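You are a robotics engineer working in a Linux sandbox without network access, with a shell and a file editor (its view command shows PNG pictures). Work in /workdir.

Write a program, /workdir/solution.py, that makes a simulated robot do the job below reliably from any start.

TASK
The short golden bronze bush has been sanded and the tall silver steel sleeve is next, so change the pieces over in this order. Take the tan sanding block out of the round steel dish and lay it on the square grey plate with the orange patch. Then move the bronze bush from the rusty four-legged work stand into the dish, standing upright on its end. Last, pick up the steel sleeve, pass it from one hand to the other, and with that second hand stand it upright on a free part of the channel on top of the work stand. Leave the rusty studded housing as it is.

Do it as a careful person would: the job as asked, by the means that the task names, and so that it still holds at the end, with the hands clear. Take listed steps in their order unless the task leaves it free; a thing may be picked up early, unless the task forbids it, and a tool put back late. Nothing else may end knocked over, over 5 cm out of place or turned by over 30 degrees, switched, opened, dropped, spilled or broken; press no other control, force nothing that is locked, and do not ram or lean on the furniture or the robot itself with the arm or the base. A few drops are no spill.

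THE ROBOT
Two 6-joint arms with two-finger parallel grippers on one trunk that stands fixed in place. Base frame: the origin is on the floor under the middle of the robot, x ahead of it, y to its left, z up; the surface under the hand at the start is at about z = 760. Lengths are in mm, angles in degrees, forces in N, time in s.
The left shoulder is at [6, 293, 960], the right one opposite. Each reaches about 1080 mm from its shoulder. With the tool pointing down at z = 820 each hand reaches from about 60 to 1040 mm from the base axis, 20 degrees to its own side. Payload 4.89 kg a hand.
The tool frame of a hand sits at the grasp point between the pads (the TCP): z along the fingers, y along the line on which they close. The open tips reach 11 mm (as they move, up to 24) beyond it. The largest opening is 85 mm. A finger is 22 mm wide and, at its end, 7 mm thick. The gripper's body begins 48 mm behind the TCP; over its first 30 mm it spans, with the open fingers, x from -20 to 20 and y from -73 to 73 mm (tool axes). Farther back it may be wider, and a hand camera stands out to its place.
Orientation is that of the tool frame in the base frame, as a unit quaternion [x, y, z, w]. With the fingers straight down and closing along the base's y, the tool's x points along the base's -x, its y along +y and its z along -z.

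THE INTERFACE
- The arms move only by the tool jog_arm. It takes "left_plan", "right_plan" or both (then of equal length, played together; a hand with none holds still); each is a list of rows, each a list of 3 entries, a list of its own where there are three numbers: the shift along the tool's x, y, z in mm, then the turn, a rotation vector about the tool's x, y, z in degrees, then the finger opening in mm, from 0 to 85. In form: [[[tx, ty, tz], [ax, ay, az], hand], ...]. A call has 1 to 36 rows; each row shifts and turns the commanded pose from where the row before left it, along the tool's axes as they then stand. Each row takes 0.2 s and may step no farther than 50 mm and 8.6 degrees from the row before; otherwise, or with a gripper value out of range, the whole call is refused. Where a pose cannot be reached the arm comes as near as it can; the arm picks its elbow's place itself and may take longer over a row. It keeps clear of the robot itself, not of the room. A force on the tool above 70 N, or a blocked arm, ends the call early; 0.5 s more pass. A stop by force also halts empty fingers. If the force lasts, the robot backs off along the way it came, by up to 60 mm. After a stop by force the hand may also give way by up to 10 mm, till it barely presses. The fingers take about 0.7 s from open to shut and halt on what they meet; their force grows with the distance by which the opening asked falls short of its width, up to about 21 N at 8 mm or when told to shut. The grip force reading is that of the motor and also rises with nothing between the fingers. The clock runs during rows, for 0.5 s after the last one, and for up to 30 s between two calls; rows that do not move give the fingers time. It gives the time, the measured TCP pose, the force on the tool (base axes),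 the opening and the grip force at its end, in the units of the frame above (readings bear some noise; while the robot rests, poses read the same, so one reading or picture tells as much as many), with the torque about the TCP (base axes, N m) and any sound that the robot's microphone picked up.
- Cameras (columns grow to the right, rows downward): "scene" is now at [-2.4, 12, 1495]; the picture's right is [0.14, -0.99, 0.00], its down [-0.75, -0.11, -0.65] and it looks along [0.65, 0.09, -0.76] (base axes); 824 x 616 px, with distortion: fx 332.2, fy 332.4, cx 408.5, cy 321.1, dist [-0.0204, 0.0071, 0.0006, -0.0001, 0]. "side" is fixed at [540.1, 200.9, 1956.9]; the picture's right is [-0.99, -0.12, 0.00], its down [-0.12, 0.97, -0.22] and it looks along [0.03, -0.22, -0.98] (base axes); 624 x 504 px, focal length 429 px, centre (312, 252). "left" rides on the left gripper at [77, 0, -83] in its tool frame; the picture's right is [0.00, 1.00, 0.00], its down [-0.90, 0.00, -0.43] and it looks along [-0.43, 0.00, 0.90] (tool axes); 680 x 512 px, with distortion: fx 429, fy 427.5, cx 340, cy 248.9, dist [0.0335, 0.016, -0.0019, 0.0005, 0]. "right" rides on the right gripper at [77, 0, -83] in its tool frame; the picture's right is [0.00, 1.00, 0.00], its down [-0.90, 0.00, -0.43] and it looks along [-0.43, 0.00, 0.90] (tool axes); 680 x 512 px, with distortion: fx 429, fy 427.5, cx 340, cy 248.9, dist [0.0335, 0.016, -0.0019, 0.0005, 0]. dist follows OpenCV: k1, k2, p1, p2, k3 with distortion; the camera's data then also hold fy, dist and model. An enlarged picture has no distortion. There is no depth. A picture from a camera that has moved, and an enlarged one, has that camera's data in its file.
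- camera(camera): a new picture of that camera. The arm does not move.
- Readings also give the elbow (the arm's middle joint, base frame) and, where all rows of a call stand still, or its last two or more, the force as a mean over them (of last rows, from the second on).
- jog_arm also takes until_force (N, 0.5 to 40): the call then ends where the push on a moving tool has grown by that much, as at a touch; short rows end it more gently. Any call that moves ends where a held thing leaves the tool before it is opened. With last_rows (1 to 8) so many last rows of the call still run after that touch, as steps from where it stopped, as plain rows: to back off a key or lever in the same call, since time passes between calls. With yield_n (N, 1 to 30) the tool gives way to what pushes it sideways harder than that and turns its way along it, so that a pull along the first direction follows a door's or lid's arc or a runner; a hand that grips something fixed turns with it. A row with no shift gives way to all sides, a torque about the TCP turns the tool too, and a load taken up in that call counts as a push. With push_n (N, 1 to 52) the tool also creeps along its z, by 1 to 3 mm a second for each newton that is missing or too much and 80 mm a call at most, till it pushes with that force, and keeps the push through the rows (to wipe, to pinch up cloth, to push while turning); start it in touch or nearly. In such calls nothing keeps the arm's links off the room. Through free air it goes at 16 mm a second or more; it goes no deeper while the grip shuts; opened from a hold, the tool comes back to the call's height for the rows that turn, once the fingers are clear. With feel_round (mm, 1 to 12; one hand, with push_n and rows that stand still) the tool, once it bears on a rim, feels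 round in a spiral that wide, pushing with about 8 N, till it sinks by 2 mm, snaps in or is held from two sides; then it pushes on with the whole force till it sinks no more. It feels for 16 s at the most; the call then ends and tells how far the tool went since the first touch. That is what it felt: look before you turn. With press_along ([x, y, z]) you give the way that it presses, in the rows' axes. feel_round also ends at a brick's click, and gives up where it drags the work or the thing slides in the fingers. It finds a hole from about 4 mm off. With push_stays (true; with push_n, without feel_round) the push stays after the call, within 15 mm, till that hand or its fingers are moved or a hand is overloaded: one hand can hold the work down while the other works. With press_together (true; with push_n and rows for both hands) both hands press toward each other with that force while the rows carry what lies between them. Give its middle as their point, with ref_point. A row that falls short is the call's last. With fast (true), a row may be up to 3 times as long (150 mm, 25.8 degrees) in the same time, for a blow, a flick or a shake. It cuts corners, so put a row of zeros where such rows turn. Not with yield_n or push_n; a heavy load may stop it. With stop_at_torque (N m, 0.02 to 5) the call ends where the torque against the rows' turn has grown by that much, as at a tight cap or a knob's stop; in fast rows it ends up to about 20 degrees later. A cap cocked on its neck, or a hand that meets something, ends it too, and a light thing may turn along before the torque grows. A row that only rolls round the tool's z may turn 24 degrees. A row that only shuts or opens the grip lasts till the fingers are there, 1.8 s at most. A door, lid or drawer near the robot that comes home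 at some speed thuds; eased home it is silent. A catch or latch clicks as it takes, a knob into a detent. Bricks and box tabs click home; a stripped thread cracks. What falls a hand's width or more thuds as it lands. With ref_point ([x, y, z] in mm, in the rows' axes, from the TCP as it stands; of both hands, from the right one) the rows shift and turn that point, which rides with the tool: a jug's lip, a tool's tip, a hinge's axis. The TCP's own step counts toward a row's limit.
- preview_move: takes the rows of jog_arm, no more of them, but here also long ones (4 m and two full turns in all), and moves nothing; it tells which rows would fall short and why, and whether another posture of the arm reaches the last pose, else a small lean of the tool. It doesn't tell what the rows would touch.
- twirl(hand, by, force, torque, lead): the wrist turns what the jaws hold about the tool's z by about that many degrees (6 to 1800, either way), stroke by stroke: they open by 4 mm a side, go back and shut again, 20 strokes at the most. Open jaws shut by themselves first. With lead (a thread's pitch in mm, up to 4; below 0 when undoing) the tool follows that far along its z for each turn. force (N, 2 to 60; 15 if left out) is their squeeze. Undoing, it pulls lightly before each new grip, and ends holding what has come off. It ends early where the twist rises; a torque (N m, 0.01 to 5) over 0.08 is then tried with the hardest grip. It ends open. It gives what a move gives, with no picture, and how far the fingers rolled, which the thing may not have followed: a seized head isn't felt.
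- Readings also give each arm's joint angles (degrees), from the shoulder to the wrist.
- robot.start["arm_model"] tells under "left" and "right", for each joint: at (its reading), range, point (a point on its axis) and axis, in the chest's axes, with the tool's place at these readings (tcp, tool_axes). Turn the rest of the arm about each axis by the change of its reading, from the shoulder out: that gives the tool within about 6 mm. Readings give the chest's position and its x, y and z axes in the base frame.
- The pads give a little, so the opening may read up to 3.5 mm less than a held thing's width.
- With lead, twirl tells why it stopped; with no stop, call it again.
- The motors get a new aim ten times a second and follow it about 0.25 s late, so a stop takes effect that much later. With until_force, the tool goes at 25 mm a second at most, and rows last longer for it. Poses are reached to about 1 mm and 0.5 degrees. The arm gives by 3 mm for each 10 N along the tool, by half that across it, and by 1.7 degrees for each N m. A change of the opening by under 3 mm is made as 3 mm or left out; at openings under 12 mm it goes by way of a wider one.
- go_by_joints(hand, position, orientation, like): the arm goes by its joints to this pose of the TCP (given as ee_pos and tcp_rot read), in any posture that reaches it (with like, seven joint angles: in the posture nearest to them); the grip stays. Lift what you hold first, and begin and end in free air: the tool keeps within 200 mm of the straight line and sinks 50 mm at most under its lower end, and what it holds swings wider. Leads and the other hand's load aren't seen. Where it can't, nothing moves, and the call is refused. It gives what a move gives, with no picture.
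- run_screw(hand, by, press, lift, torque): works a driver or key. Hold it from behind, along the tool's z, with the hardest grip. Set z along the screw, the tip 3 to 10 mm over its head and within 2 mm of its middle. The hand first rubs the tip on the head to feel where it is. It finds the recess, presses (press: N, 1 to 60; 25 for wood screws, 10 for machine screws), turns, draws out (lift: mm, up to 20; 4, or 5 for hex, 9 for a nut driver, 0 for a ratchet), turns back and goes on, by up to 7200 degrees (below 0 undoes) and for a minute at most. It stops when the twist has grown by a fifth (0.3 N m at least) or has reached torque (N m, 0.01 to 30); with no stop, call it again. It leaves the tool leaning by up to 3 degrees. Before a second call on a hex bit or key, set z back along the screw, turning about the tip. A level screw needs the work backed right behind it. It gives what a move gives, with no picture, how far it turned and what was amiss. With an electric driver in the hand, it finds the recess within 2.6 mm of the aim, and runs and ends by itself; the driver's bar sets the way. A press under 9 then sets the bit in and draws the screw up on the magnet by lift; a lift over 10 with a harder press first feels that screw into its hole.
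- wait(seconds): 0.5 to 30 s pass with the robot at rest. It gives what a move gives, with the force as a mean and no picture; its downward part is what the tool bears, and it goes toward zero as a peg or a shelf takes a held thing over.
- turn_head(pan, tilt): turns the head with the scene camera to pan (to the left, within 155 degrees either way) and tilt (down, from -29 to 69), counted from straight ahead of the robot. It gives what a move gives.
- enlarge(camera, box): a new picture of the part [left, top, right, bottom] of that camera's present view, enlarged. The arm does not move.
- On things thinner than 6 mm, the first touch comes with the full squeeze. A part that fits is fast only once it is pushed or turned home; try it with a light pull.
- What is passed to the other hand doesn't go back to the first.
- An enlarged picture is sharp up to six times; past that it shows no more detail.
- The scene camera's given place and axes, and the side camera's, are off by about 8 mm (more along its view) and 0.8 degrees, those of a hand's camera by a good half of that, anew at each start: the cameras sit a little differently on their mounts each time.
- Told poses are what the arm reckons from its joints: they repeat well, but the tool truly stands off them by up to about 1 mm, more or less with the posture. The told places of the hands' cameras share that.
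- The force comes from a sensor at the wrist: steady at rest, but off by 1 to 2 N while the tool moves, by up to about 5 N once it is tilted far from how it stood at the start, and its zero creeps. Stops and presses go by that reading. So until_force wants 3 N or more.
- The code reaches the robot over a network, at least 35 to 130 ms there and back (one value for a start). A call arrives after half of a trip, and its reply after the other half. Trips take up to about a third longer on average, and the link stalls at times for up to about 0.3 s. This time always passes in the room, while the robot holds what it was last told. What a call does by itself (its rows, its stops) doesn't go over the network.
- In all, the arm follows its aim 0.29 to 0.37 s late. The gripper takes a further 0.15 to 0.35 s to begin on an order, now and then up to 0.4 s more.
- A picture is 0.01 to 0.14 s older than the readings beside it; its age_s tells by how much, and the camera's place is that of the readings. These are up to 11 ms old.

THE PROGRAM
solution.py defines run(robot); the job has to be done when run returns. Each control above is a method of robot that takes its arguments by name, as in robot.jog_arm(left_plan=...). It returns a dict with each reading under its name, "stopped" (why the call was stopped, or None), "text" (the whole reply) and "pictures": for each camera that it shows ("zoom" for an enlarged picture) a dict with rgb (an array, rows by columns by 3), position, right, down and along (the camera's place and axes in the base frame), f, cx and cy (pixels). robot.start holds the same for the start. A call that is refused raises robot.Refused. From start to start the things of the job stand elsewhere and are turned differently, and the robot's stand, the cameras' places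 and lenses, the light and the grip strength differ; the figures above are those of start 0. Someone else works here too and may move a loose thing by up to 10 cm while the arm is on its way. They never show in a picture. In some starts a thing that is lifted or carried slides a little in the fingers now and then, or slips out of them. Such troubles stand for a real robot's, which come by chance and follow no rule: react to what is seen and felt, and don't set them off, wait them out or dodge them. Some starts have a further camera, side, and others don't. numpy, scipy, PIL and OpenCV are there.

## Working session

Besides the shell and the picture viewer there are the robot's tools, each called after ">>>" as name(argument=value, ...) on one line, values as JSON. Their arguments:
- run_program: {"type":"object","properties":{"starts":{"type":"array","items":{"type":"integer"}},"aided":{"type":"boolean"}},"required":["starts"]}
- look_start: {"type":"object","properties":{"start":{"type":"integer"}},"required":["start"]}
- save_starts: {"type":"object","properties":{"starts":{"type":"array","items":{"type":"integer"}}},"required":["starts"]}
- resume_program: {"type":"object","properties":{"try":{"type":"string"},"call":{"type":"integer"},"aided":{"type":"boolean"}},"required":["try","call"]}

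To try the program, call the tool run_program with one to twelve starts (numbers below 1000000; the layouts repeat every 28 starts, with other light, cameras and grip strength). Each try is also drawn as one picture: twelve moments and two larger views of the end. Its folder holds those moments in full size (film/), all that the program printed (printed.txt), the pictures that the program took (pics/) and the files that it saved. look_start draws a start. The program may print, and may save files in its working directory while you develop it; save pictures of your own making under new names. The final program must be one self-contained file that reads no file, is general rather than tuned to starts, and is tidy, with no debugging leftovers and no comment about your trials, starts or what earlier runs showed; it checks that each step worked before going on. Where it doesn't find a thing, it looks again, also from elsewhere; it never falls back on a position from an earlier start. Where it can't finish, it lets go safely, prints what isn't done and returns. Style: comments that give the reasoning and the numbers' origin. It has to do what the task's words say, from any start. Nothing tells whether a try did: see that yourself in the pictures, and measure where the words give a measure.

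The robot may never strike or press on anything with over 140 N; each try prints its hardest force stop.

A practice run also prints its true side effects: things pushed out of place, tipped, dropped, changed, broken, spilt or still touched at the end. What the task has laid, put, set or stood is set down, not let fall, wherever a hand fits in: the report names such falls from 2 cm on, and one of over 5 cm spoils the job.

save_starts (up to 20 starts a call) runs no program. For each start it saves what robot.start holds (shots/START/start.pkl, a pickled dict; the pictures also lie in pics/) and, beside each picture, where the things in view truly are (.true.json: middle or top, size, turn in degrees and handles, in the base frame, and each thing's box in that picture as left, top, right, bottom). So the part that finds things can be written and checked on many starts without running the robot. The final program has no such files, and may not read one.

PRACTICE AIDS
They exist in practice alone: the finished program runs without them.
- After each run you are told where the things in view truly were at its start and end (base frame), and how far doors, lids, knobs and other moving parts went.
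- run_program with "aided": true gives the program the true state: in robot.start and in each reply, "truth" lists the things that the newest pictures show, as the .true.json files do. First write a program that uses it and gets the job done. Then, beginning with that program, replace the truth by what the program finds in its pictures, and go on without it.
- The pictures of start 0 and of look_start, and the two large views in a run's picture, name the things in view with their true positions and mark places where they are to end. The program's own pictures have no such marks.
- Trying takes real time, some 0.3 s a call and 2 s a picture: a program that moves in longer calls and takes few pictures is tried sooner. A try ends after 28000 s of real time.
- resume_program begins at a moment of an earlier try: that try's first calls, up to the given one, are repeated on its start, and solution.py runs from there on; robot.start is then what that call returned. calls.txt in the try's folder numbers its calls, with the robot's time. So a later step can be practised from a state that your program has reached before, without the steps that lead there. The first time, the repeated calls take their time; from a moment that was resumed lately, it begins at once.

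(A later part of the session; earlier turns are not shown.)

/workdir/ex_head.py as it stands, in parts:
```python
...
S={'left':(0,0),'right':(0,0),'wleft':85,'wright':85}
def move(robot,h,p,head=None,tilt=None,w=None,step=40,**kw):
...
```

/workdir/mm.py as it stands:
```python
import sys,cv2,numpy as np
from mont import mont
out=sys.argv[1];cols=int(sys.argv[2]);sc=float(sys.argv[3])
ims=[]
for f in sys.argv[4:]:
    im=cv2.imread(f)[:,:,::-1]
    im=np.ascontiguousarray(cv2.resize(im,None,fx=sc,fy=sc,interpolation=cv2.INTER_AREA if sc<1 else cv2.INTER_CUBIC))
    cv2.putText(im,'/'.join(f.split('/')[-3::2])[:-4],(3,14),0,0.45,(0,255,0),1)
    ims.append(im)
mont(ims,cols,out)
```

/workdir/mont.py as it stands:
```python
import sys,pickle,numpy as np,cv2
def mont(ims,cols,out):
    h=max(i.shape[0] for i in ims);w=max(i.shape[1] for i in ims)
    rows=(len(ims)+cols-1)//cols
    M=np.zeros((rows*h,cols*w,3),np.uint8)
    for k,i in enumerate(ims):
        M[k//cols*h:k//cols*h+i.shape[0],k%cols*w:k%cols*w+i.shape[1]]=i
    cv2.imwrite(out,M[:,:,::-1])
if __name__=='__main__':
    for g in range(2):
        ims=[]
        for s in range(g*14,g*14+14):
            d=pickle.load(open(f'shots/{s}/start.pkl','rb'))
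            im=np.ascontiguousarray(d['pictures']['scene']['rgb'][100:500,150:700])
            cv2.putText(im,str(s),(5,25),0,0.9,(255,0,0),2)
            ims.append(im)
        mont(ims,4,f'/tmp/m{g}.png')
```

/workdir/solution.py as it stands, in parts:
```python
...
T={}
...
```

>>> run_program(starts=[1,2,5,6,7,10], aided=true)

```text
start 1: the program ran to its end; ended at 51 s after 40 calls; force stops 0; side effects: none; picture: runs/007_start1/film.png
truly, at the start (base frame, mm): sanding block middle [580.0, 100.0, 793.0], turned -90.0 degrees; motor base plate middle [556.0, -262.0, 767.0], turned -80.0 degrees; bronze bush middle [933.0, 207.0, 990.0], turned -90.0 degrees; nut dish top [580.0, 100.0, 774.0], turned -90.0 degrees; shaft sleeve middle [471.0, 292.0, 845.0], turned 112.0 degrees
truly, at the end (base frame, mm): sanding block middle [557.0, -262.0, 789.0], turned -90.0 degrees; motor base plate middle [556.0, -262.0, 767.0], turned -80.0 degrees; bronze bush middle [932.0, 207.0, 990.0], turned -91.0 degrees; nut dish top [580.0, 100.0, 774.0], turned -90.0 degrees; shaft sleeve middle [471.0, 292.0, 845.0], turned 112.0 degrees; studded suction housing middle [973.0, 103.0, 1022.0], turned -87.0 degrees; steel work stand middle [970.0, 142.0, 892.0], turned -75.0 degrees; tall bearing housing middle [844.0, 413.0, 819.0], turned -65.0 degrees; lattice gate middle [576.0, -586.0, 1183.0], turned to 0.0 degrees (shut 32.0, open -35.0); slatted gate leaf middle [464.0, -641.0, 1186.0], turned to 0.0 degrees (shut 0.0, open 170.0); rust flake middle [737.0, 55.0, 761.0], turned -48.0 degrees; rust flake middle [967.0, -60.0, 762.0], turned -69.0 degrees; short bearing housing middle [705.0, 461.0, 794.0], turned -43.0 degrees
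truly, parts that move: lattice gate turns from 32 (shut) to -35 (open) degrees: 0 at the start, 0 to 0 on the way, 0 at the end; slatted gate leaf turns from 0 (shut) to 170 (open) degrees: 0 at the start, 0 to 0 on the way, 0 at the end
SEE scene bronze bush [933. 207. 990.] -90.0 0 rel 
   SEE scene shaft sleeve [471. 292. 845.] 112.0 0 rel 
5.1 right [ 580.  100. 1000.] [580.0, 100.2, 1000.1] w 85.3 0.1 F [0.0, -0.2, 0.0] [0.02, -0.04, 0.01]  
   SEE right steel parts dish [580. 100. 781.] -90.0 0 rel [   0.   -0. -219.]
   SEE right studded suction housing [ 973.  103. 1022.] -87.0 25 rel [393.   3.  22.]
6.8 right [580. 100. 870.] [580.4, 100.2, 869.9] w 78.0 0.1 F [0.4, 0.2, 0.2] [-0.03, 0.05, 0.0]  
7.8 right [580. 100. 870.] [580.3, 100.2, 870.0] w 78.0 0.1 F [0.2, 0.3, 0.3] [-0.03, 0.03, 0.01]  
11.3 right [580. 100. 803.] [580.8, 99.7, 803.3] w 78.0 0.1 F [-0.2, 0.0, 0.9] [0.0, -0.03, 0.02]  
13.8 right fingers [580.4, 99.7, 804.1] 61.9 21.6 [-0.4, -0.6, 3.5] None
15.5 right [580. 100. 900.] [580.0, 100.3, 898.9] w 61.9 21.9 F [0.3, -0.1, -0.2] [0.01, 0.06, 0.0]  
   SEE right sanding block [580. 101. 889.] -90.0 1 rel [  0.   1. -10.]
18.9 right [ 556. -262.  900.] [554.7, -262.5, 898.1] w 61.9 21.2 F [0.0, 0.8, 0.1] [-0.12, 0.02, -0.01]  
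   SEE right sanding block [ 555. -263.  883.] -90.0 1 rel [  0.  -0. -15.]
20.4 right [ 556. -262.  830.] [556.1, -262.2, 830.1] w 61.9 20.8 F [-0.4, 0.3, -0.1] [-0.04, -0.05, 0.01]  
   SEE right sanding block [ 557. -262.  815.] -90.0 1 rel [  1.   0. -15.]
24.1 right [ 556. -262.  785.] [556.3, -261.7, 803.8] w 61.9 21.3 F [0.3, 0.4, 1.1] [-0.07, 0.02, 0.02] stopped in row 16 (right hand): the force on the tool changed by as mu 
25.7 right fingers [556.3, -261.8, 803.8] 80.1 0.1 [0.1, 0.3, 0.5] None
27.2 right [ 556. -262.  950.] [555.6, -262.3, 950.3] w 80.1 0.0 F [-0.1, 0.6, 0.0] [-0.08, -0.01, 0.0]  
   SEE right sanding block [ 557. -262.  789.] -90.0 0 rel [   1.    0. -161.]
30.7 right [ 420 -250 1150] [420.5, -250.2, 1150.5] w 85.3 0.1 F [0.8, 0.2, 0.0] [-0.01, 0.12, -0.02]  
33.7 left [ 823.  207. 1160.] [823.1, 206.0, 1159.7] w 85.3 0.1 F [0.3, 0.6, 0.6] [-0.1, 0.09, -0.01]  
35.1 left [ 918.  207. 1088.] [917.9, 207.1, 1087.6] w 66.3 0.1 F [-0.3, 0.3, 0.6] [-0.05, 0.03, -0.02]  
36.3 left [ 928.  207. 1048.] [929.1, 208.1, 1047.9] w 66.3 0.0 F [0.6, 0.5, 1.0] [-0.06, 0.18, -0.03]  
39.2 left [ 928.  207. 1008.] [928.5, 207.0, 1006.9] w 66.3 0.2 F [0.3, 0.5, 0.6] [-0.06, 0.1, -0.01]  
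41.7 left fingers [928.4, 206.7, 1006.9] 49.1 21.7 [0.7, -0.3, 0.8] None
43.2 left [ 928.  207. 1078.] [928.5, 206.8, 1077.4] w 39.3 0.0 F [0.7, 0.0, 0.3] [0.0, 0.13, 0.01] stopped in row 5 (left hand): the held thing left the tool; the comman 
LOST

start 2: the program ran to its end; ended at 52 s after 40 calls; force stops 0; side effects: none; picture: runs/007_start2/film.png
truly, at the start (base frame, mm): sanding block middle [580.0, 50.0, 793.0], turned -90.0 degrees; motor base plate middle [542.0, -311.0, 767.0], turned 72.0 degrees; bronze bush middle [933.0, 157.0, 990.0], turned -90.0 degrees; nut dish top [580.0, 50.0, 774.0], turned -90.0 degrees; shaft sleeve middle [489.0, 174.0, 845.0], turned -63.0 degrees; work stand channel top [951.0, 90.0, 965.0], turned -75.0 degrees; lattice gate middle [576.0, -636.0, 1183.0], turned to 0.0 degrees (shut 32.0, open -35.0)
truly, at the end (base frame, mm): sanding block middle [542.0, -310.0, 789.0], turned -90.0 degrees; motor base plate middle [542.0, -311.0, 767.0], turned 72.0 degrees; bronze bush middle [954.0, 153.0, 990.0], turned -103.0 degrees; nut dish top [579.0, 50.0, 774.0], turned -90.0 degrees; shaft sleeve middle [489.0, 174.0, 845.0], turned -63.0 degrees; studded suction housing middle [973.0, 53.0, 1022.0], turned -87.0 degrees; steel work stand middle [970.0, 92.0, 892.0], turned -75.0 degrees; rust flake middle [772.0, 89.0, 761.0], turned 178.0 degrees; tall bearing housing middle [844.0, 363.0, 819.0], turned -65.0 degrees; rust flake middle [967.0, -110.0, 762.0], turned -69.0 degrees; lattice gate middle [576.0, -636.0, 1183.0], turned to 0.0 degrees (shut 32.0, open -35.0); short bearing housing middle [705.0, 411.0, 794.0], turned -43.0 degrees; slatted gate leaf middle [464.0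, -691.0, 1186.0], turned to 0.0 degrees (shut 0.0, open 170.0)
truly, parts that move: lattice gate turns from 32 (shut) to -35 (open) degrees: 0 at the start, 0 to 0 on the way, 0 at the end; slatted gate leaf turns from 0 (shut) to 170 (open) degrees: 0 at the start, 0 to 0 on the way, 0 at the end
 580.   50. 1000.] [580.4, 50.6, 999.6] w 85.2 0.1 F [-0.5, 0.2, 0.1] [-0.02, -0.07, 0.01]  
   SEE right steel parts dish [580.  50. 781.] -90.0 0 rel [  -0.   -1. -219.]
   SEE right studded suction housing [ 973.   53. 1022.] -87.0 25 rel [393.   2.  22.]
7.4 right [580.  50. 870.] [579.8, 49.5, 870.1] w 78.0 0.0 F [0.8, -0.2, 0.8] [0.02, 0.09, 0.0]  
8.4 right [580.  50. 870.] [579.5, 49.4, 870.5] w 78.4 0.1 F [0.2, -0.7, 0.7] [0.09, 0.02, 0.01]  
11.9 right [580.  50. 803.] [579.5, 49.6, 803.0] w 78.4 0.0 F [0.1, -0.1, 1.4] [0.02, 0.01, 0.01]  
14.2 right fingers [579.9, 49.6, 803.9] 62.0 29.7 [2.5, -1.3, 3.6] None
15.9 right [580.  50. 900.] [580.0, 50.1, 898.5] w 62.0 30.0 F [0.4, 0.3, -0.2] [-0.06, 0.04, 0.0]  
   SEE right sanding block [580.  50. 889.] -90.0 0 rel [  0.  -0. -10.]
19.3 right [ 542. -311.  900.] [540.5, -311.3, 900.2] w 62.0 29.8 F [0.3, 0.0, 0.1] [-0.01, 0.04, -0.01]  
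   SEE right sanding block [ 541. -311.  890.] -90.0 0 rel [  0.   0. -10.]
20.8 right [ 542. -311.  830.] [542.0, -310.5, 830.3] w 62.0 29.6 F [0.7, -0.1, 0.0] [0.01, 0.1, 0.0]  
   SEE right sanding block [ 542. -310.  820.] -90.0 0 rel [  0.   0. -10.]
25.0 right [ 542. -311.  785.] [542.0, -310.6, 799.4] w 62.0 29.8 F [-0.5, -0.2, 2.3] [0.11, 0.07, 0.01] stopped in row 18 (right hand): the force on the tool changed by as mu 
26.6 right fingers [542.0, -310.6, 799.4] 80.0 0.1 [0.4, -0.5, 1.2] None
28.1 right [ 542. -311.  950.] [542.1, -311.0, 950.3] w 80.0 0.0 F [0.4, -0.1, -0.1] [0.02, 0.07, -0.01]  
   SEE right sanding block [ 542. -310.  789.] -90.0 0 rel [  -0.    1. -161.]
31.5 right [ 420 -250 1150] [421.5, -250.1, 1150.9] w 84.8 0.1 F [0.0, -0.2, 0.7] [0.02, -0.01, -0.03]  
34.9 left [ 823.  157. 1160.] [823.2, 156.6, 1159.4] w 85.2 0.0 F [0.5, 0.5, 0.9] [-0.07, 0.09, 0.01]  
36.3 left [ 918.  157. 1088.] [918.4, 157.2, 1088.2] w 66.4 0.1 F [1.0, 0.3, 1.3] [-0.03, 0.21, -0.02]  
37.5 left [ 928.  157. 1048.] [927.9, 157.9, 1047.9] w 66.4 0.1 F [0.9, 0.4, 1.4] [-0.03, 0.2, 0.0]  
40.4 left [ 928.  157. 1008.] [928.5, 156.2, 1008.0] w 66.4 0.0 F [1.2, 0.2, 1.9] [0.0, 0.27, -0.01]  
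   SEE left bronze bush [960. 143. 990.] -90.0 0 rel [ 32. -13. -18.]
43.1 left fingers [923.8, 154.8, 1013.6] 0.0 20.3 [-13.2, -1.7, 9.8] None
44.4 left [ 928.  157. 1078.] [930.9, 157.4, 1048.9] w 0.0 24.0 F [1.1, 0.3, 0.9] [-0.01, 0.19, -0.02] stopped in row 4 (left hand): the held thing left the tool; the comman 
   SEE scene bronze bush [954. 153. 990.] -103.0 0 rel 
LOST

start 5: the program ran to its end; ended at 121 s after 92 calls; force stops 0; side effects: none; picture: runs/007_start5/film.png
truly, at the start (base frame, mm): sanding block middle [580.0, 100.0, 793.0], turned -90.0 degrees; motor base plate middle [506.0, -276.0, 767.0], turned -105.0 degrees; bronze bush middle [933.0, 207.0, 990.0], turned -90.0 degrees; nut dish top [580.0, 100.0, 774.0], turned -90.0 degrees; shaft sleeve middle [486.0, 427.0, 845.0], turned 167.0 degrees
truly, at the end (base frame, mm): sanding block middle [505.0, -276.0, 789.0], turned -90.0 degrees; motor base plate middle [506.0, -276.0, 767.0], turned -105.0 degrees; bronze bush middle [580.0, 101.0, 799.0], turned -45.0 degrees; nut dish top [580.0, 100.0, 774.0], turned -90.0 degrees; shaft sleeve middle [934.0, 208.0, 1050.0], turned -108.0 degrees; lattice gate middle [577.0, -586.0, 1183.0], turned to 0.0 degrees (shut 32.0, open -35.0); slatted gate leaf middle [464.0, -641.0, 1186.0], turned to 0.0 degrees (shut 0.0, open 170.0)
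truly, parts that move: lattice gate turns from 32 (shut) to -35 (open) degrees: 0 at the start, 0 to 0 on the way, 0 at the end; slatted gate leaf turns from 0 (shut) to 170 (open) degrees: 0 at the start, 0 to 0 on the way, 0 at the end
. 907.] [484.2, 423.8, 907.4] w 84.7 0.1 F [1.3, -4.4, 2.3] [0.21, 0.26, 0.36]  
74.8 right fingers [484.4, 423.5, 907.5] 40.0 34.1 [2.2, -5.3, 1.5] None
77.6 right [ 484.  423. 1047.] [484.0, 423.3, 1046.5] w 40.0 34.1 F [1.6, -3.2, -10.3] [0.14, 0.28, 0.3]  
   SEE right shaft sleeve [486. 427. 984.] 168.0 1 rel [  2.   4. -62.]
79.8 right [ 532.  280. 1047.] [531.4, 279.3, 1047.2] w 40.0 33.5 F [0.8, -3.2, -9.7] [0.04, 0.2, 0.18]  
   SEE right shaft sleeve [532. 284. 985.] 180.0 1 rel [  1.   5. -62.]
82.1 right [ 580.  136. 1047.] [579.2, 136.1, 1047.0] w 40.0 33.7 F [0.7, -3.2, -9.7] [0.02, 0.16, 0.1]  
   SEE right shaft sleeve [579. 141. 984.] -168.0 0 rel [ -0.   5. -63.]
85.5 left [ 485.  253. 1044.] [485.5, 253.4, 1043.7] w 84.7 0.1 F [0.6, -0.5, 1.6] [0.19, 0.11, -0.04]  
86.8 left [ 533.  196. 1017.] [532.5, 195.2, 1017.8] w 84.7 0.0 F [0.4, -1.0, 1.8] [0.21, 0.12, 0.03]  
90.6 left [575. 145. 993.] [576.0, 145.5, 992.0] w 84.7 0.0 F [0.5, -0.9, 1.7] [0.22, 0.13, -0.01]  
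93.5 left fingers [575.7, 145.5, 991.9] 40.0 33.8 [-0.5, -0.9, 1.9] None
95.3 right fingers [579.6, 136.2, 1047.6] 85.3 0.1 [0.3, -2.4, 1.3] None
97.0 right [ 572.   52. 1132.] [573.2, 50.9, 1131.9] w 85.3 0.0 F [0.3, -3.2, 1.6] [0.13, 0.09, 0.04]  
   SEE right shaft sleeve [581. 140. 982.] -168.0 0 rel [   8.   89. -150.]
100.6 right [ 420 -250 1150] [420.1, -250.1, 1149.7] w 85.3 0.0 F [-0.4, 0.3, -0.2] [-0.01, -0.04, 0.01]  
104.4 left [ 727.  206. 1149.] [725.9, 206.3, 1152.4] w 39.7 32.7 F [1.3, 0.1, -11.7] [0.04, 0.1, -0.04]  
   SEE left shaft sleeve [ 733.  207. 1145.] -108.0 0 rel [ 7.  1. -7.]
107.0 left [ 927.  206. 1149.] [927.3, 206.6, 1149.8] w 39.7 33.8 F [1.0, 0.2, -11.5] [0.02, 0.11, -0.06]  
   SEE left shaft sleeve [ 934.  208. 1142.] -108.0 0 rel [ 7.  1. -8.]
109.0 left [ 927.  206. 1084.] [927.5, 206.1, 1084.2] w 39.7 33.3 F [0.8, 0.7, -11.7] [0.02, 0.09, -0.1]  
   SEE left shaft sleeve [ 934.  207. 1076.] -108.0 0 rel [ 6.  1. -8.]
113.0 left [ 927.  206. 1039.] [927.6, 206.8, 1058.2] w 39.7 33.7 F [2.7, 1.0, -7.5] [0.0, 0.03, -0.02] stopped in row 16 (left hand): the force on the tool changed by as muc 
   SEE left shaft sleeve [ 934.  208. 1051.] -108.0 0 rel [ 6.  1. -7.]
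115.8 left fingers [927.6, 205.6, 1057.8] 85.3 0.0 [1.5, 0.4, 0.2] None
117.9 left [ 807.  184. 1102.] [806.9, 184.5, 1101.6] w 85.3 0.0 F [1.6, 0.4, -0.3] [0.05, 0.01, -0.07]  
120.9 left [ 500  380 1230] [500.2, 380.6, 1230.7] w 85.3 0.0 F [-0.7, -0.1, -0.1] [0.01, -0.1, 0.0]

start 6: the program ran to its end; ended at 122 s after 92 calls; force stops 0; side effects: none; picture: runs/007_start6/film.png
truly, at the start (base frame, mm): sanding block middle [580.0, 0.0, 793.0], turned -90.0 degrees; motor base plate middle [409.0, -79.0, 767.0], turned -83.0 degrees; bronze bush middle [933.0, 107.0, 990.0], turned -90.0 degrees; nut dish top [580.0, 0.0, 774.0], turned -90.0 degrees; shaft sleeve middle [442.0, 369.0, 845.0], turned -19.0 degrees; work stand channel top [951.0, 40.0, 965.0], turned -75.0 degrees
truly, at the end (base frame, mm): sanding block middle [410.0, -79.0, 789.0], turned -90.0 degrees; motor base plate middle [409.0, -79.0, 767.0], turned -83.0 degrees; bronze bush middle [581.0, -1.0, 799.0], turned -45.0 degrees; nut dish top [580.0, 0.0, 774.0], turned -90.0 degrees; shaft sleeve middle [932.0, 107.0, 1050.0], turned 67.0 degrees; work stand channel top [951.0, 40.0, 965.0], turned -75.0 degrees
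4.0, 907.4] w 84.7 0.1 F [-1.5, -0.9, 0.3] [0.07, -0.15, -0.08]  
76.4 right fingers [440.5, 364.3, 907.6] 39.1 34.2 [-3.9, -0.3, 0.2] None
79.1 right [ 440.  365. 1047.] [439.7, 365.0, 1046.9] w 39.1 33.9 F [-1.7, -0.2, -11.8] [0.01, -0.17, -0.15]  
   SEE right shaft sleeve [443. 370. 984.] -19.0 1 rel [  3.   5. -63.]
81.2 right [ 510.  250. 1047.] [509.4, 250.4, 1047.0] w 39.1 34.2 F [-2.0, -0.3, -11.7] [-0.03, -0.15, -0.16]  
   SEE right shaft sleeve [511. 255. 984.] -7.0 1 rel [  2.   5. -63.]
83.2 right [ 580.  136. 1047.] [580.3, 135.5, 1047.4] w 39.1 33.5 F [-2.3, -0.2, -10.8] [-0.15, -0.2, -0.25]  
   SEE right shaft sleeve [581. 140. 985.] 6.0 0 rel [  1.   4. -62.]
86.7 left [ 487.  252. 1045.] [486.5, 252.9, 1045.8] w 84.7 0.1 F [-2.0, -0.9, 0.7] [0.12, 0.0, 0.22]  
88.1 left [ 535.  195. 1018.] [534.7, 193.9, 1018.0] w 84.7 0.0 F [-2.0, -0.7, 0.8] [0.11, 0.04, 0.21]  
91.7 left [577. 144. 994.] [578.1, 144.3, 994.2] w 84.7 0.1 F [-1.8, -1.1, 0.4] [0.12, 0.0, 0.22]  
93.7 left fingers [577.7, 144.4, 993.8] 39.1 34.2 [-3.1, -1.4, 0.8] None
95.4 right fingers [580.7, 135.9, 1047.5] 84.7 0.0 [-1.2, -1.0, 0.6] None
97.1 right [ 573.   51. 1132.] [573.0, 51.4, 1132.2] w 84.7 0.0 F [-1.6, -0.1, -0.1] [-0.01, -0.17, -0.16]  
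   SEE right shaft sleeve [581. 140. 982.] 6.0 0 rel [   8.   89. -150.]
100.7 right [ 420 -250 1150] [419.3, -249.8, 1151.6] w 84.7 0.2 F [0.4, 0.2, 0.3] [-0.01, 0.07, 0.03]  
103.3 left [ 727.  106. 1149.] [725.8, 107.6, 1151.9] w 39.1 33.5 F [-2.0, -1.8, -10.6] [0.02, 0.13, 0.2]  
   SEE left shaft sleeve [ 731.  108. 1142.] 67.0 1 rel [  5.   0. -10.]
106.8 left [ 927.  106. 1149.] [927.4, 106.6, 1149.9] w 39.1 33.5 F [-1.7, -2.0, -10.6] [0.03, 0.17, 0.21]  
   SEE left shaft sleeve [ 932.  107. 1141.] 67.0 0 rel [ 5.  0. -9.]
108.7 left [ 927.  106. 1084.] [927.7, 106.6, 1083.8] w 39.1 34.4 F [-1.8, -1.7, -10.3] [0.0, 0.22, 0.2]  
   SEE left shaft sleeve [ 932.  107. 1074.] 67.0 0 rel [  4.   0. -10.]
112.6 left [ 927.  106. 1039.] [927.8, 106.4, 1059.9] w 39.1 33.6 F [-0.4, -1.5, -5.9] [0.01, 0.12, 0.17] stopped in row 16 (left hand): the force on the tool changed by as muc 
   SEE left shaft sleeve [ 932.  107. 1051.] 67.0 0 rel [ 4.  1. -9.]
115.9 left fingers [927.2, 106.3, 1059.2] 85.2 0.0 [-1.8, -2.1, 0.9] None
118.1 left [ 807.   85. 1104.] [807.3, 84.9, 1103.4] w 85.2 0.0 F [-1.3, -1.6, 0.7] [0.04, 0.07, 0.18]  
121.4 left [ 500  380 1230] [499.2, 379.2, 1230.4] w 85.2 0.2 F [-0.3, 0.1, -0.7] [-0.01, -0.04, 0.0]

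start 7: the program ran to its end; ended at 51 s after 40 calls; force stops 0; side effects: bush tipped; bush was dropped, not set down; bronze bush was let fall 12 cm into its place; picture: runs/007_start7/film.png
truly, at the start (base frame, mm): sanding block middle [580.0, 50.0, 793.0], turned -90.0 degrees; motor base plate middle [546.0, -125.0, 767.0], turned 85.0 degrees; bronze bush middle [933.0, 157.0, 990.0], turned -90.0 degrees; nut dish top [580.0, 50.0, 774.0], turned -90.0 degrees; shaft sleeve middle [422.0, 207.0, 845.0], turned -175.0 degrees
truly, at the end (base frame, mm): sanding block middle [547.0, -126.0, 789.0], turned -90.0 degrees; motor base plate middle [546.0, -125.0, 767.0], turned 85.0 degrees; bronze bush middle [907.0, 230.0, 785.0], turned 22.0 degrees; nut dish top [580.0, 50.0, 774.0], turned -90.0 degrees; shaft sleeve middle [422.0, 207.0, 845.0], turned -175.0 degrees; studded suction housing middle [972.0, 53.0, 1022.0], turned -87.0 degrees; steel work stand middle [970.0, 92.0, 892.0], turned -74.0 degrees; tall bearing housing middle [842.0, 366.0, 819.0], turned -65.0 degrees; rust flake middle [967.0, -110.0, 762.0], turned -69.0 degrees; lattice gate middle [577.0, -636.0, 1183.0], turned to 0.0 degrees (shut 32.0, open -35.0); slatted gate leaf middle [464.0, -691.0, 1186.0], turned to 0.0 degrees (shut 0.0, open 170.0); short bearing housing middle [705.0, 411.0, 794.0], turned -43.0 degrees
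truly, parts that move: lattice gate turns from 32 (shut) to -35 (open) degrees: 0 at the start, 0 to 0 on the way, 0 at the end; slatted gate leaf turns from 0 (shut) to 170 (open) degrees: 0 at the start, 0 to 0 on the way, 0 at the end
[ 580.   50. 1000.] [580.3, 50.1, 999.2] w 85.2 0.2 F [0.0, -0.1, 0.4] [-0.01, -0.01, -0.01]  
   SEE right steel parts dish [580.  50. 781.] -90.0 0 rel [  -0.   -0. -218.]
   SEE right studded suction housing [ 972.   53. 1022.] -87.0 25 rel [392.   3.  23.]
7.0 right [580.  50. 870.] [579.6, 49.4, 869.9] w 78.0 0.1 F [-0.5, -0.5, 0.2] [0.05, -0.06, 0.0]  
8.0 right [580.  50. 870.] [580.1, 50.0, 870.6] w 78.4 0.1 F [-0.2, -0.4, 0.4] [0.02, -0.03, 0.0]  
11.6 right [580.  50. 803.] [580.3, 50.3, 803.6] w 78.4 0.0 F [-0.4, 0.5, 0.2] [-0.08, -0.05, 0.01]  
14.0 right fingers [580.0, 50.3, 804.1] 62.0 27.2 [-0.9, -0.2, 2.9] None
15.8 right [580.  50. 900.] [579.8, 50.2, 899.2] w 62.0 27.7 F [-0.3, -0.1, -0.4] [-0.01, -0.05, 0.0]  
   SEE right sanding block [580.  50. 889.] -90.0 1 rel [  0.  -0. -10.]
17.8 right [ 546. -125.  900.] [546.1, -125.3, 900.2] w 62.0 27.6 F [-0.5, 0.0, -0.4] [-0.04, -0.05, 0.01]  
   SEE right sanding block [ 546. -126.  890.] -90.0 1 rel [ -0.  -1. -10.]
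19.3 right [ 546. -125.  830.] [546.4, -125.3, 830.3] w 62.0 27.8 F [0.1, 0.0, 0.1] [0.0, 0.01, 0.01]  
   SEE right sanding block [ 547. -126.  820.] -90.0 1 rel [  1.  -1. -10.]
23.4 right [ 546. -125.  785.] [546.5, -125.1, 800.0] w 62.0 28.2 F [-0.3, -0.3, 0.3] [0.02, -0.05, 0.0] stopped in row 17 (right hand): the force on the tool changed by as mu 
24.9 right fingers [546.5, -125.1, 800.1] 80.0 0.0 [-0.4, -0.4, 0.2] None
26.5 right [ 546. -125.  950.] [545.8, -124.6, 950.2] w 80.0 0.1 F [0.1, -0.1, 0.0] [0.01, 0.02, -0.02]  
   SEE right sanding block [ 547. -126.  789.] -90.0 0 rel [   1.   -1. -161.]
30.0 right [ 420 -250 1150] [419.8, -249.4, 1150.1] w 84.8 0.3 F [-0.1, 0.0, 0.2] [-0.01, 0.0, -0.02]  
33.2 left [ 823.  157. 1160.] [822.2, 156.6, 1160.2] w 85.2 0.0 F [-0.1, 0.4, 0.3] [-0.07, -0.03, -0.02]  
34.8 left [ 918.  157. 1088.] [918.3, 157.7, 1087.1] w 66.4 0.2 F [0.8, -0.2, 1.4] [0.0, 0.19, 0.05]  
36.0 left [ 928.  157. 1048.] [929.7, 156.6, 1048.7] w 66.4 0.1 F [0.0, 0.3, 1.5] [-0.05, 0.12, -0.02]  
38.9 left [ 928.  157. 1008.] [928.5, 156.4, 1007.0] w 66.4 0.1 F [0.4, 0.3, 2.0] [-0.07, 0.19, -0.02]  
41.2 left fingers [928.5, 156.3, 1006.9] 49.1 27.8 [0.8, 0.4, 2.1] None
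43.1 left [ 928.  157. 1078.] [928.5, 156.7, 1078.3] w 38.7 0.7 F [0.7, 0.1, 1.3] [-0.02, 0.18, 0.0] stopped in row 5 (left hand): the held thing left the tool; the comman 
   SEE scene bronze bush [891. 288. 837.] 173.0 131 rel 
   SEE scene bronze bush [907. 230. 785.] 22.0 90 rel 
LOST

start 10: the program ran to its end; ended at 54 s after 43 calls; force stops 0; side effects: bush tipped; picture: runs/007_start10/film.png
truly, at the start (base frame, mm): sanding block middle [580.0, 0.0, 793.0], turned -90.0 degrees; motor base plate middle [511.0, -328.0, 767.0], turned -118.0 degrees; bronze bush middle [933.0, 107.0, 990.0], turned -90.0 degrees; nut dish top [580.0, 0.0, 774.0], turned -90.0 degrees; shaft sleeve middle [404.0, 348.0, 845.0], turned 88.0 degrees
truly, at the end (base frame, mm): sanding block middle [511.0, -328.0, 789.0], turned -90.0 degrees; motor base plate middle [511.0, -328.0, 767.0], turned -118.0 degrees; bronze bush middle [-47.0, 191.0, 70.0], turned -97.0 degrees; nut dish top [579.0, -1.0, 774.0], turned -91.0 degrees; shaft sleeve middle [404.0, 348.0, 845.0], turned 88.0 degrees; work stand channel top [951.0, 40.0, 965.0], turned -75.0 degrees; steel parts dish middle [579.0, -1.0, 781.0], turned -91.0 degrees; scale flake middle [906.0, 132.0, 967.0], turned -70.0 degrees; rust flake middle [737.0, -45.0, 761.0], turned -48.0 degrees; studded suction housing middle [972.0, 3.0, 1022.0], turned -87.0 degrees; rust flake middle [772.0, -88.0, 761.0], turned 111.0 degrees; scale flake middle [948.0, 138.0, 967.0], turned 20.0 degrees; steel work stand middle [970.0, 42.0, 892.0], turned -75.0 degrees; yellow cold chisel middle [721.0, -235.0, 771.0], turned 62.0 degrees
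truly, parts that move: lattice gate turns from 32 (shut) to -35 (open) degrees: 0 at the start, 0 to 0 on the way, 0 at the end
9.]
   SEE right studded suction housing [ 972.    3. 1022.] -87.0 25 rel [392.   3.  22.]
7.2 right [580.   0. 870.] [580.1, -0.1, 869.6] w 78.3 0.0 F [0.1, -0.1, 0.6] [0.0, 0.02, 0.02]  
8.1 right [580.   0. 870.] [580.3, -0.1, 870.2] w 78.3 0.0 F [-0.2, -0.2, -0.1] [0.02, 0.0, 0.03]  
11.5 right [580.   0. 803.] [580.3, 0.1, 802.4] w 78.1 0.0 F [-0.2, 0.0, 0.1] [-0.02, -0.02, 0.0]  
13.8 right fingers [580.0, 0.2, 803.3] 62.0 43.3 [0.1, 0.1, 1.5] None
15.5 right [580.   0. 900.] [579.8, 0.0, 899.4] w 62.0 43.2 F [-0.2, -0.3, -0.8] [0.04, -0.01, 0.02]  
   SEE right sanding block [580.   0. 890.] -91.0 0 rel [ 0.  0. -9.]
18.6 right [ 511. -328.  900.] [511.6, -327.7, 898.7] w 62.0 43.3 F [0.1, 0.2, -0.5] [-0.03, 0.03, 0.01]  
   SEE right sanding block [ 511. -328.  889.] -90.0 0 rel [ -1.  -0. -10.]
19.9 right [ 511. -328.  830.] [510.9, -328.0, 830.2] w 62.0 43.1 F [-0.2, 0.0, -0.1] [0.0, -0.04, 0.02]  
   SEE right sanding block [ 511. -328.  821.] -90.0 0 rel [ 0.  0. -9.]
24.2 right [ 511. -328.  785.] [511.4, -327.9, 798.8] w 62.0 43.7 F [0.4, 0.0, 0.0] [-0.01, 0.05, -0.02] stopped in row 18 (right hand): the force on the tool changed by as mu 
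25.8 right fingers [511.3, -327.9, 798.8] 80.7 0.0 [0.2, 0.1, 0.1] None
27.2 right [ 511. -328.  950.] [510.9, -328.3, 949.5] w 80.7 0.0 F [-0.5, 0.1, -0.7] [-0.03, -0.06, 0.03]  
   SEE right sanding block [ 511. -328.  789.] -90.0 0 rel [   0.    0. -160.]
30.6 right [ 420 -250 1150] [419.6, -249.8, 1150.0] w 85.1 0.1 F [-0.2, -0.4, 0.0] [0.05, -0.03, 0.0]  
33.7 left [ 823.  107. 1160.] [822.7, 107.1, 1160.2] w 85.1 0.0 F [0.1, 0.6, -0.3] [-0.1, 0.04, -0.06]  
35.2 left [ 918.  107. 1088.] [918.3, 107.7, 1088.0] w 66.4 0.0 F [0.4, 1.9, -0.8] [-0.24, 0.03, -0.21]  
36.3 left [ 928.  107. 1048.] [928.8, 106.9, 1047.3] w 66.4 0.1 F [0.4, 2.2, -1.4] [-0.29, -0.02, -0.21]  
38.9 left [ 928.  107. 1008.] [928.7, 107.2, 1007.3] w 66.4 0.0 F [0.2, 2.0, -0.9] [-0.26, 0.0, -0.2]  
41.2 left fingers [928.9, 106.7, 1007.8] 49.3 43.6 [1.7, 3.9, 1.1] None
42.9 left [ 928.  107. 1078.] [928.1, 107.1, 1077.1] w 49.3 42.9 F [0.6, 2.8, -4.4] [-0.36, 0.01, -0.28]  
   SEE left bronze bush [ 932.  105. 1059.] -91.0 1 rel [  4.  -2. -18.]
45.8 left [ 577.   -3. 1070.] [623.0, 9.8, 1071.1] w 14.3 1.8 F [0.5, 1.0, -1.1] [-0.07, 0.03, -0.07] stopped in row 12 (left hand): the held thing left the tool; the comma 
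   SEE scene bronze bush [409. 545. 835.] -72.0 11 rel 
   SEE scene bronze bush [-47. 191.  70.] -97.0 90 rel 
LOST
```

```bash
cd /workdir; tail -12 runs/007_start7/calls.txt; for s in 2 5 6; do grep -E "SEE left bronze|left fingers" runs/007_start$s/printed.txt | head -9| cut -c1-150; done
cat ex_head.py > solution.py; cat >> solution.py <<'E'
def tr(robot,n,cam='scene'):
    r=robot.camera(camera=cam)
    tt=r['truth'] if isinstance(r['truth'],list) else r['truth']['things']
    for t in tt:
        if t['name']==n: print('    ',t['centre'],t['yaw'],t['tilt'])
def run(robot):
    S['r']=robot.start
    R=Rot.from_quat(robot.start['left_tcp_rot']).as_matrix()
    for k in range(9):
        r=robot.jog_arm(left_plan=[[(R.T@[0,0,10]).tolist(),[0,0,0],0]])
        print(r['time_s'],r['left_ee_pos'],r['left_gripper_width'],r['left_grasp_force'],r['left_ft_force'],r['stopped'],[l for l in r['text'].split('\n') if 'sound' in l or 'hear' in l])
        tr(robot,'bronze bush','left')
        if r['stopped']:
            print(r['text'])
            for k in range(5):tr(robot,'bronze bush')
            break
E
```

```text
29 34.9 s camera
30 36.0 s jog_arm
31 38.9 s jog_arm
32 39.0 s camera
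33 41.2 s jog_arm
34 43.1 s jog_arm
35 43.2 s camera
36 45.7 s wait
37 45.8 s camera
38 48.4 s wait
39 48.4 s camera
40 51.0 s wait
   SEE left bronze bush [960. 143. 990.] -90.0 0 rel [ 32. -13. -18.]
43.1 left fingers [923.8, 154.8, 1013.6] 0.0 20.3 [-13.2, -1.7, 9.8] None
42.8 left fingers [928.0, 206.7, 1007.9] 49.3 33.2 [1.0, -0.2, 1.1] None
   SEE left bronze bush [ 933.  208. 1060.] -90.0 0 rel [  4.   0. -18.]
   SEE left bronze bush [ 580.  100. 1051.] -45.0 0 rel [  4.   3. -17.]
   SEE left bronze bush [581. 100. 889.] -45.0 0 rel [  4.   3. -17.]
   SEE left bronze bush [580. 101. 824.] -45.0 0 rel [  3.   4. -17.]
57.4 left fingers [577.2, 97.4, 816.3] 74.8 0.1 [0.6, 0.4, -0.8] None
   SEE left bronze bush [580. 101. 799.] -45.0 0 rel [   2.    4. -218.]
93.5 left fingers [575.7, 145.5, 991.9] 40.0 33.8 [-0.5, -0.9, 1.9] None
115.8 left fingers [927.6, 205.6, 1057.8] 85.3 0.0 [1.5, 0.4, 0.2] None
43.6 left fingers [928.5, 107.3, 1007.6] 49.2 33.8 [-0.2, -1.3, 0.5] None
   SEE left bronze bush [ 932.  107. 1061.] -90.0 0 rel [  4.  -0. -16.]
   SEE left bronze bush [ 579.    0. 1053.] -45.0 1 rel [  3.   2. -18.]
   SEE left bronze bush [580.   0. 889.] -45.0 0 rel [  3.   3. -17.]
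   SEE left bronze bush [580.  -1. 825.] -45.0 0 rel [  3.   2. -17.]
58.5 left fingers [577.7, -3.1, 816.4] 74.9 0.2 [-0.6, -1.1, 0.9] None
   SEE left bronze bush [581.  -1. 799.] -45.0 0 rel [   6.    3. -218.]
93.7 left fingers [577.7, 144.4, 993.8] 39.1 34.2 [-3.1, -1.4, 0.8] None
115.9 left fingers [927.2, 106.3, 1059.2] 85.2 0.0 [-1.8, -2.1, 0.9] None
```

>>> resume_program(try="runs/007_start7", call=33, aided=true)

```text
start 7: the program ran to its end; ended at 48 s after 17 calls; force stops 0; side effects: bush tipped; bush was dropped, not set down; bronze bush was let fall 6 cm into its place; picture: runs/008_start7/film.png
truly, at the start (base frame, mm): sanding block middle [580.0, 50.0, 793.0], turned -90.0 degrees; motor base plate middle [546.0, -125.0, 767.0], turned 85.0 degrees; bronze bush middle [933.0, 157.0, 990.0], turned -90.0 degrees; nut dish top [580.0, 50.0, 774.0], turned -90.0 degrees; shaft sleeve middle [422.0, 207.0, 845.0], turned -175.0 degrees
truly, at the end (base frame, mm): sanding block middle [547.0, -126.0, 789.0], turned -90.0 degrees; motor base plate middle [546.0, -125.0, 767.0], turned 85.0 degrees; bronze bush middle [925.0, 207.0, 990.0], turned 177.0 degrees; nut dish top [580.0, 50.0, 774.0], turned -90.0 degrees; shaft sleeve middle [422.0, 207.0, 845.0], turned -175.0 degrees; work stand channel top [951.0, 90.0, 965.0], turned -75.0 degrees; studded suction housing middle [972.0, 53.0, 1022.0], turned -87.0 degrees; steel work stand middle [970.0, 92.0, 892.0], turned -75.0 degrees; tall bearing housing middle [844.0, 364.0, 819.0], turned -65.0 degrees; rust flake middle [967.0, -110.0, 762.0], turned -69.0 degrees; lattice gate middle [577.0, -636.0, 1183.0], turned to 0.0 degrees (shut 32.0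, open -35.0); short bearing housing middle [705.0, 411.0, 794.0], turned -43.0 degrees; slatted gate leaf middle [464.0, -691.0, 1186.0], turned to 0.0 degrees (shut 0.0, open 170.0)
truly, parts that move: lattice gate turns from 32 (shut) to -35 (open) degrees: 0 at the start, 0 to 0 on the way, 0 at the end; slatted gate leaf turns from 0 (shut) to 170 (open) degrees: 0 at the start, 0 to 0 on the way, 0 at the end
42.2 [928.4, 156.3, 1016.3] 49.1 27.6 [0.7, -0.1, -2.0] None []
     [932.0, 158.0, 1000.0] -90.0 0
43.2 [928.5, 155.9, 1026.7] 49.1 27.4 [0.8, 0.0, -1.5] None []
     [933.0, 158.0, 1010.0] -90.0 0
44.2 [928.7, 156.2, 1037.1] 49.1 27.6 [0.8, 0.4, -1.7] None []
     [933.0, 158.0, 1021.0] -90.0 0
45.2 [928.5, 156.0, 1047.1] 49.1 27.9 [0.3, -0.3, -1.8] None []
     [933.0, 158.0, 1031.0] -90.0 0
46.2 [928.0, 156.1, 1057.0] 49.1 27.5 [0.7, -0.6, -2.0] None []
     [932.0, 157.0, 1041.0] -90.0 0
47.6 [928.3, 155.7, 1067.4] 38.7 1.0 [0.7, 0.0, 0.9] stopped in row 1 (left hand): the held thing left the tool; the commanded pose is now the measured one []
     [923.0, 206.0, 990.0] 180.0 90
time_s: 47.6
left_ee_pos: [928.3, 155.7, 1067.4]
left_tcp_rot: [-0.002, 0.953, -0.002, 0.301]
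left_ft_force: [0.7, 0.0, 0.9]
left_moment: [-0.03, 0.14, 0.0]
left_gripper_width: 38.7
left_grasp_force: 1.0
left_joint angles: [9.9, 43.8, 0.0, 54.9, 133.4, 95.6, 8.5]
left_elbow: [348.0, 362.1, 1267.0]
right_ee_pos: [419.7, -249.4, 1150.2]
right_tcp_rot: [0.001, 1.0, -0.003, 0.001]
right_ft_force: [-0.4, 0.1, 0.3]
right_moment: [-0.03, -0.06, -0.01]
right_gripper_width: 84.8
right_grasp_force: 0.1
right_joint angles: [5.9, -15.9, 0.0, 102.5, 86.6, 90.3, 6.0]
right_elbow: [-55.9, -424.9, 1369.0]
left joints allow a turn about the tool's z of: [180.0, -160.0]
chest position: [-0.0, 0.1, 959.9]
chest axes: [[1.0, 0.0, 0.0], [0.0, 1.0, 0.0], [0.0, 0.0, 1.0]]
head pan, tilt: [9.7, 41.6]
stopped in row 1 (left hand): the held thing left the tool; the commanded pose is now the measured one
     [924.0, 207.0, 990.0] 179.0 90
     [927.0, 207.0, 990.0] 177.0 91
     [928.0, 207.0, 990.0] 177.0 90
     [926.0, 207.0, 990.0] 177.0 91
     [925.0, 207.0, 990.0] 178.0 91
```

View /workdir/runs/007_start7/film.png

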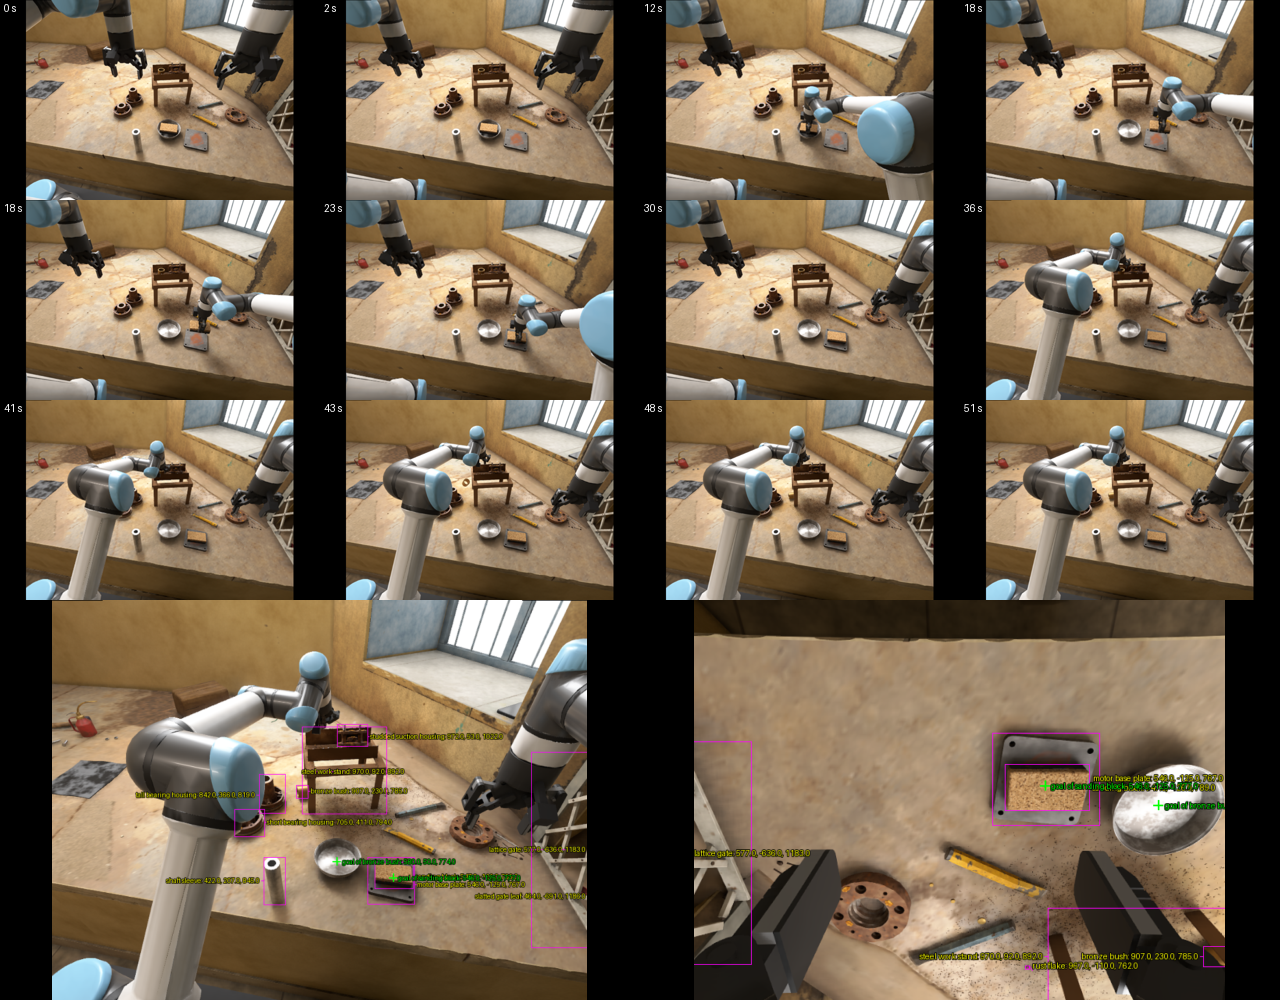

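```bash
cd /workdir; tail -9 runs/006_start0/calls.txt
cat ex_head.py > solution.py; cat >> solution.py <<'E'
def tr(robot,n,cam='scene'):
    r=robot.camera(camera=cam)
    tt=r['truth'] if isinstance(r['truth'],list) else r['truth']['things']
    for t in tt:
        if t['name']==n: print('    ',t['centre'],t['yaw'],t['tilt'])
def run(robot):
    S['r']=robot.start
    print(robot.start['time_s'])
    for k in range(8):
        tr(robot,'shaft sleeve');print(robot.wait(seconds=1+k*.5)['time_s'])
    robot.enlarge(camera='scene',box=[260,250,520,440])
    move(robot,'left',[450,200,1050],0,0);tr(robot,'shaft sleeve','left')
E
```

```text
56 73.2 s camera
57 75.1 s jog_arm
58 77.9 s jog_arm
59 78.0 s camera
60 81.0 s jog_arm
61 81.0 s camera
62 81.1 s camera
63 83.5 s jog_arm
64 83.5 s camera
```

>>> resume_program(try="runs/006_start0", call=61, aided=true)

```text
start 0: the program ran to its end; ended at 111 s after 19 calls; force stops 0; side effects: shaft sleeve tipped; picture: runs/009_start0/film.png
truly, at the start (base frame, mm): sanding block middle [580.0, 0.0, 793.0], turned -90.0 degrees; motor base plate middle [506.0, -276.0, 767.0], turned -103.0 degrees; bronze bush middle [933.0, 107.0, 990.0], turned -90.0 degrees; nut dish top [580.0, 0.0, 774.0], turned -90.0 degrees; shaft sleeve middle [464.0, 401.0, 845.0], turned 177.0 degrees; work stand channel top [951.0, 40.0, 965.0], turned -75.0 degrees
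truly, at the end (base frame, mm): sanding block middle [506.0, -275.0, 789.0], turned -90.0 degrees; motor base plate middle [506.0, -276.0, 767.0], turned -103.0 degrees; bronze bush middle [567.0, 13.0, 799.0], turned -51.0 degrees; nut dish top [582.0, 4.0, 774.0], turned -83.0 degrees; shaft sleeve middle [436.0, 142.0, 780.0], turned -39.0 degrees; work stand channel top [951.0, 40.0, 965.0], turned -75.0 degrees; steel parts dish middle [582.0, 4.0, 781.0], turned -83.0 degrees; short bearing housing middle [705.0, 361.0, 794.0], turned -43.0 degrees; rust flake middle [772.0, 39.0, 761.0], turned 178.0 degrees; rust flake middle [737.0, -45.0, 761.0], turned -48.0 degrees; rust flake middle [781.0, -28.0, 761.0], turned -23.0 degrees; rust flake middle [814.0, 6.0, 761.0], turned -90.0 degrees; tall bearing housing middle [844.0, 314.0, 819.0], turned -65.0 degrees; steel work stand middle [970.0, 42.0, 892.0], turned -75.0 degrees; rust flake middle [772.0, -88.0, 761.0], turned 111.0 degrees; studded suction housing middle [972.0, 3.0, 1022.0], turned -87.0 degrees
81.0
     [473.0, 112.0, 780.0] -39.0 90
82.7
     [436.0, 142.0, 780.0] -39.0 90
84.8
     [436.0, 142.0, 780.0] -39.0 90
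87.5
     [436.0, 142.0, 780.0] -39.0 90
90.7
     [436.0, 142.0, 780.0] -39.0 90
94.3
     [436.0, 142.0, 780.0] -39.0 90
98.5
     [436.0, 142.0, 780.0] -39.0 90
103.1
     [436.0, 142.0, 780.0] -39.0 90
108.3
110.7 left [ 450  200 1050] [449.3, 199.8, 1050.4] w 84.7 0.1 F [-0.5, 0.3, 0.4] [-0.05, -0.07, 0.0]  
     [436.0, 142.0, 780.0] -39.0 90
```

```bash
cd /workdir; ls runs/009_start0/pics | tail -6; python3 mm.py /tmp/a.png 2 1 $(ls runs/009_start0/pics/*zoom.png) $(ls runs/009_start0/pics/*left.png | tail -1)  $(ls runs/008_start7/pics/*left.png | tail -2); python3 mm.py /tmp/b.png 6 .5 $(ls runs/007_start5/pics/*_{left,right}.png | sort | tail -n +3 )
```

```text
090_scene.json
090_scene.png
092_zoom.json
092_zoom.png
095_left.json
095_left.png
```

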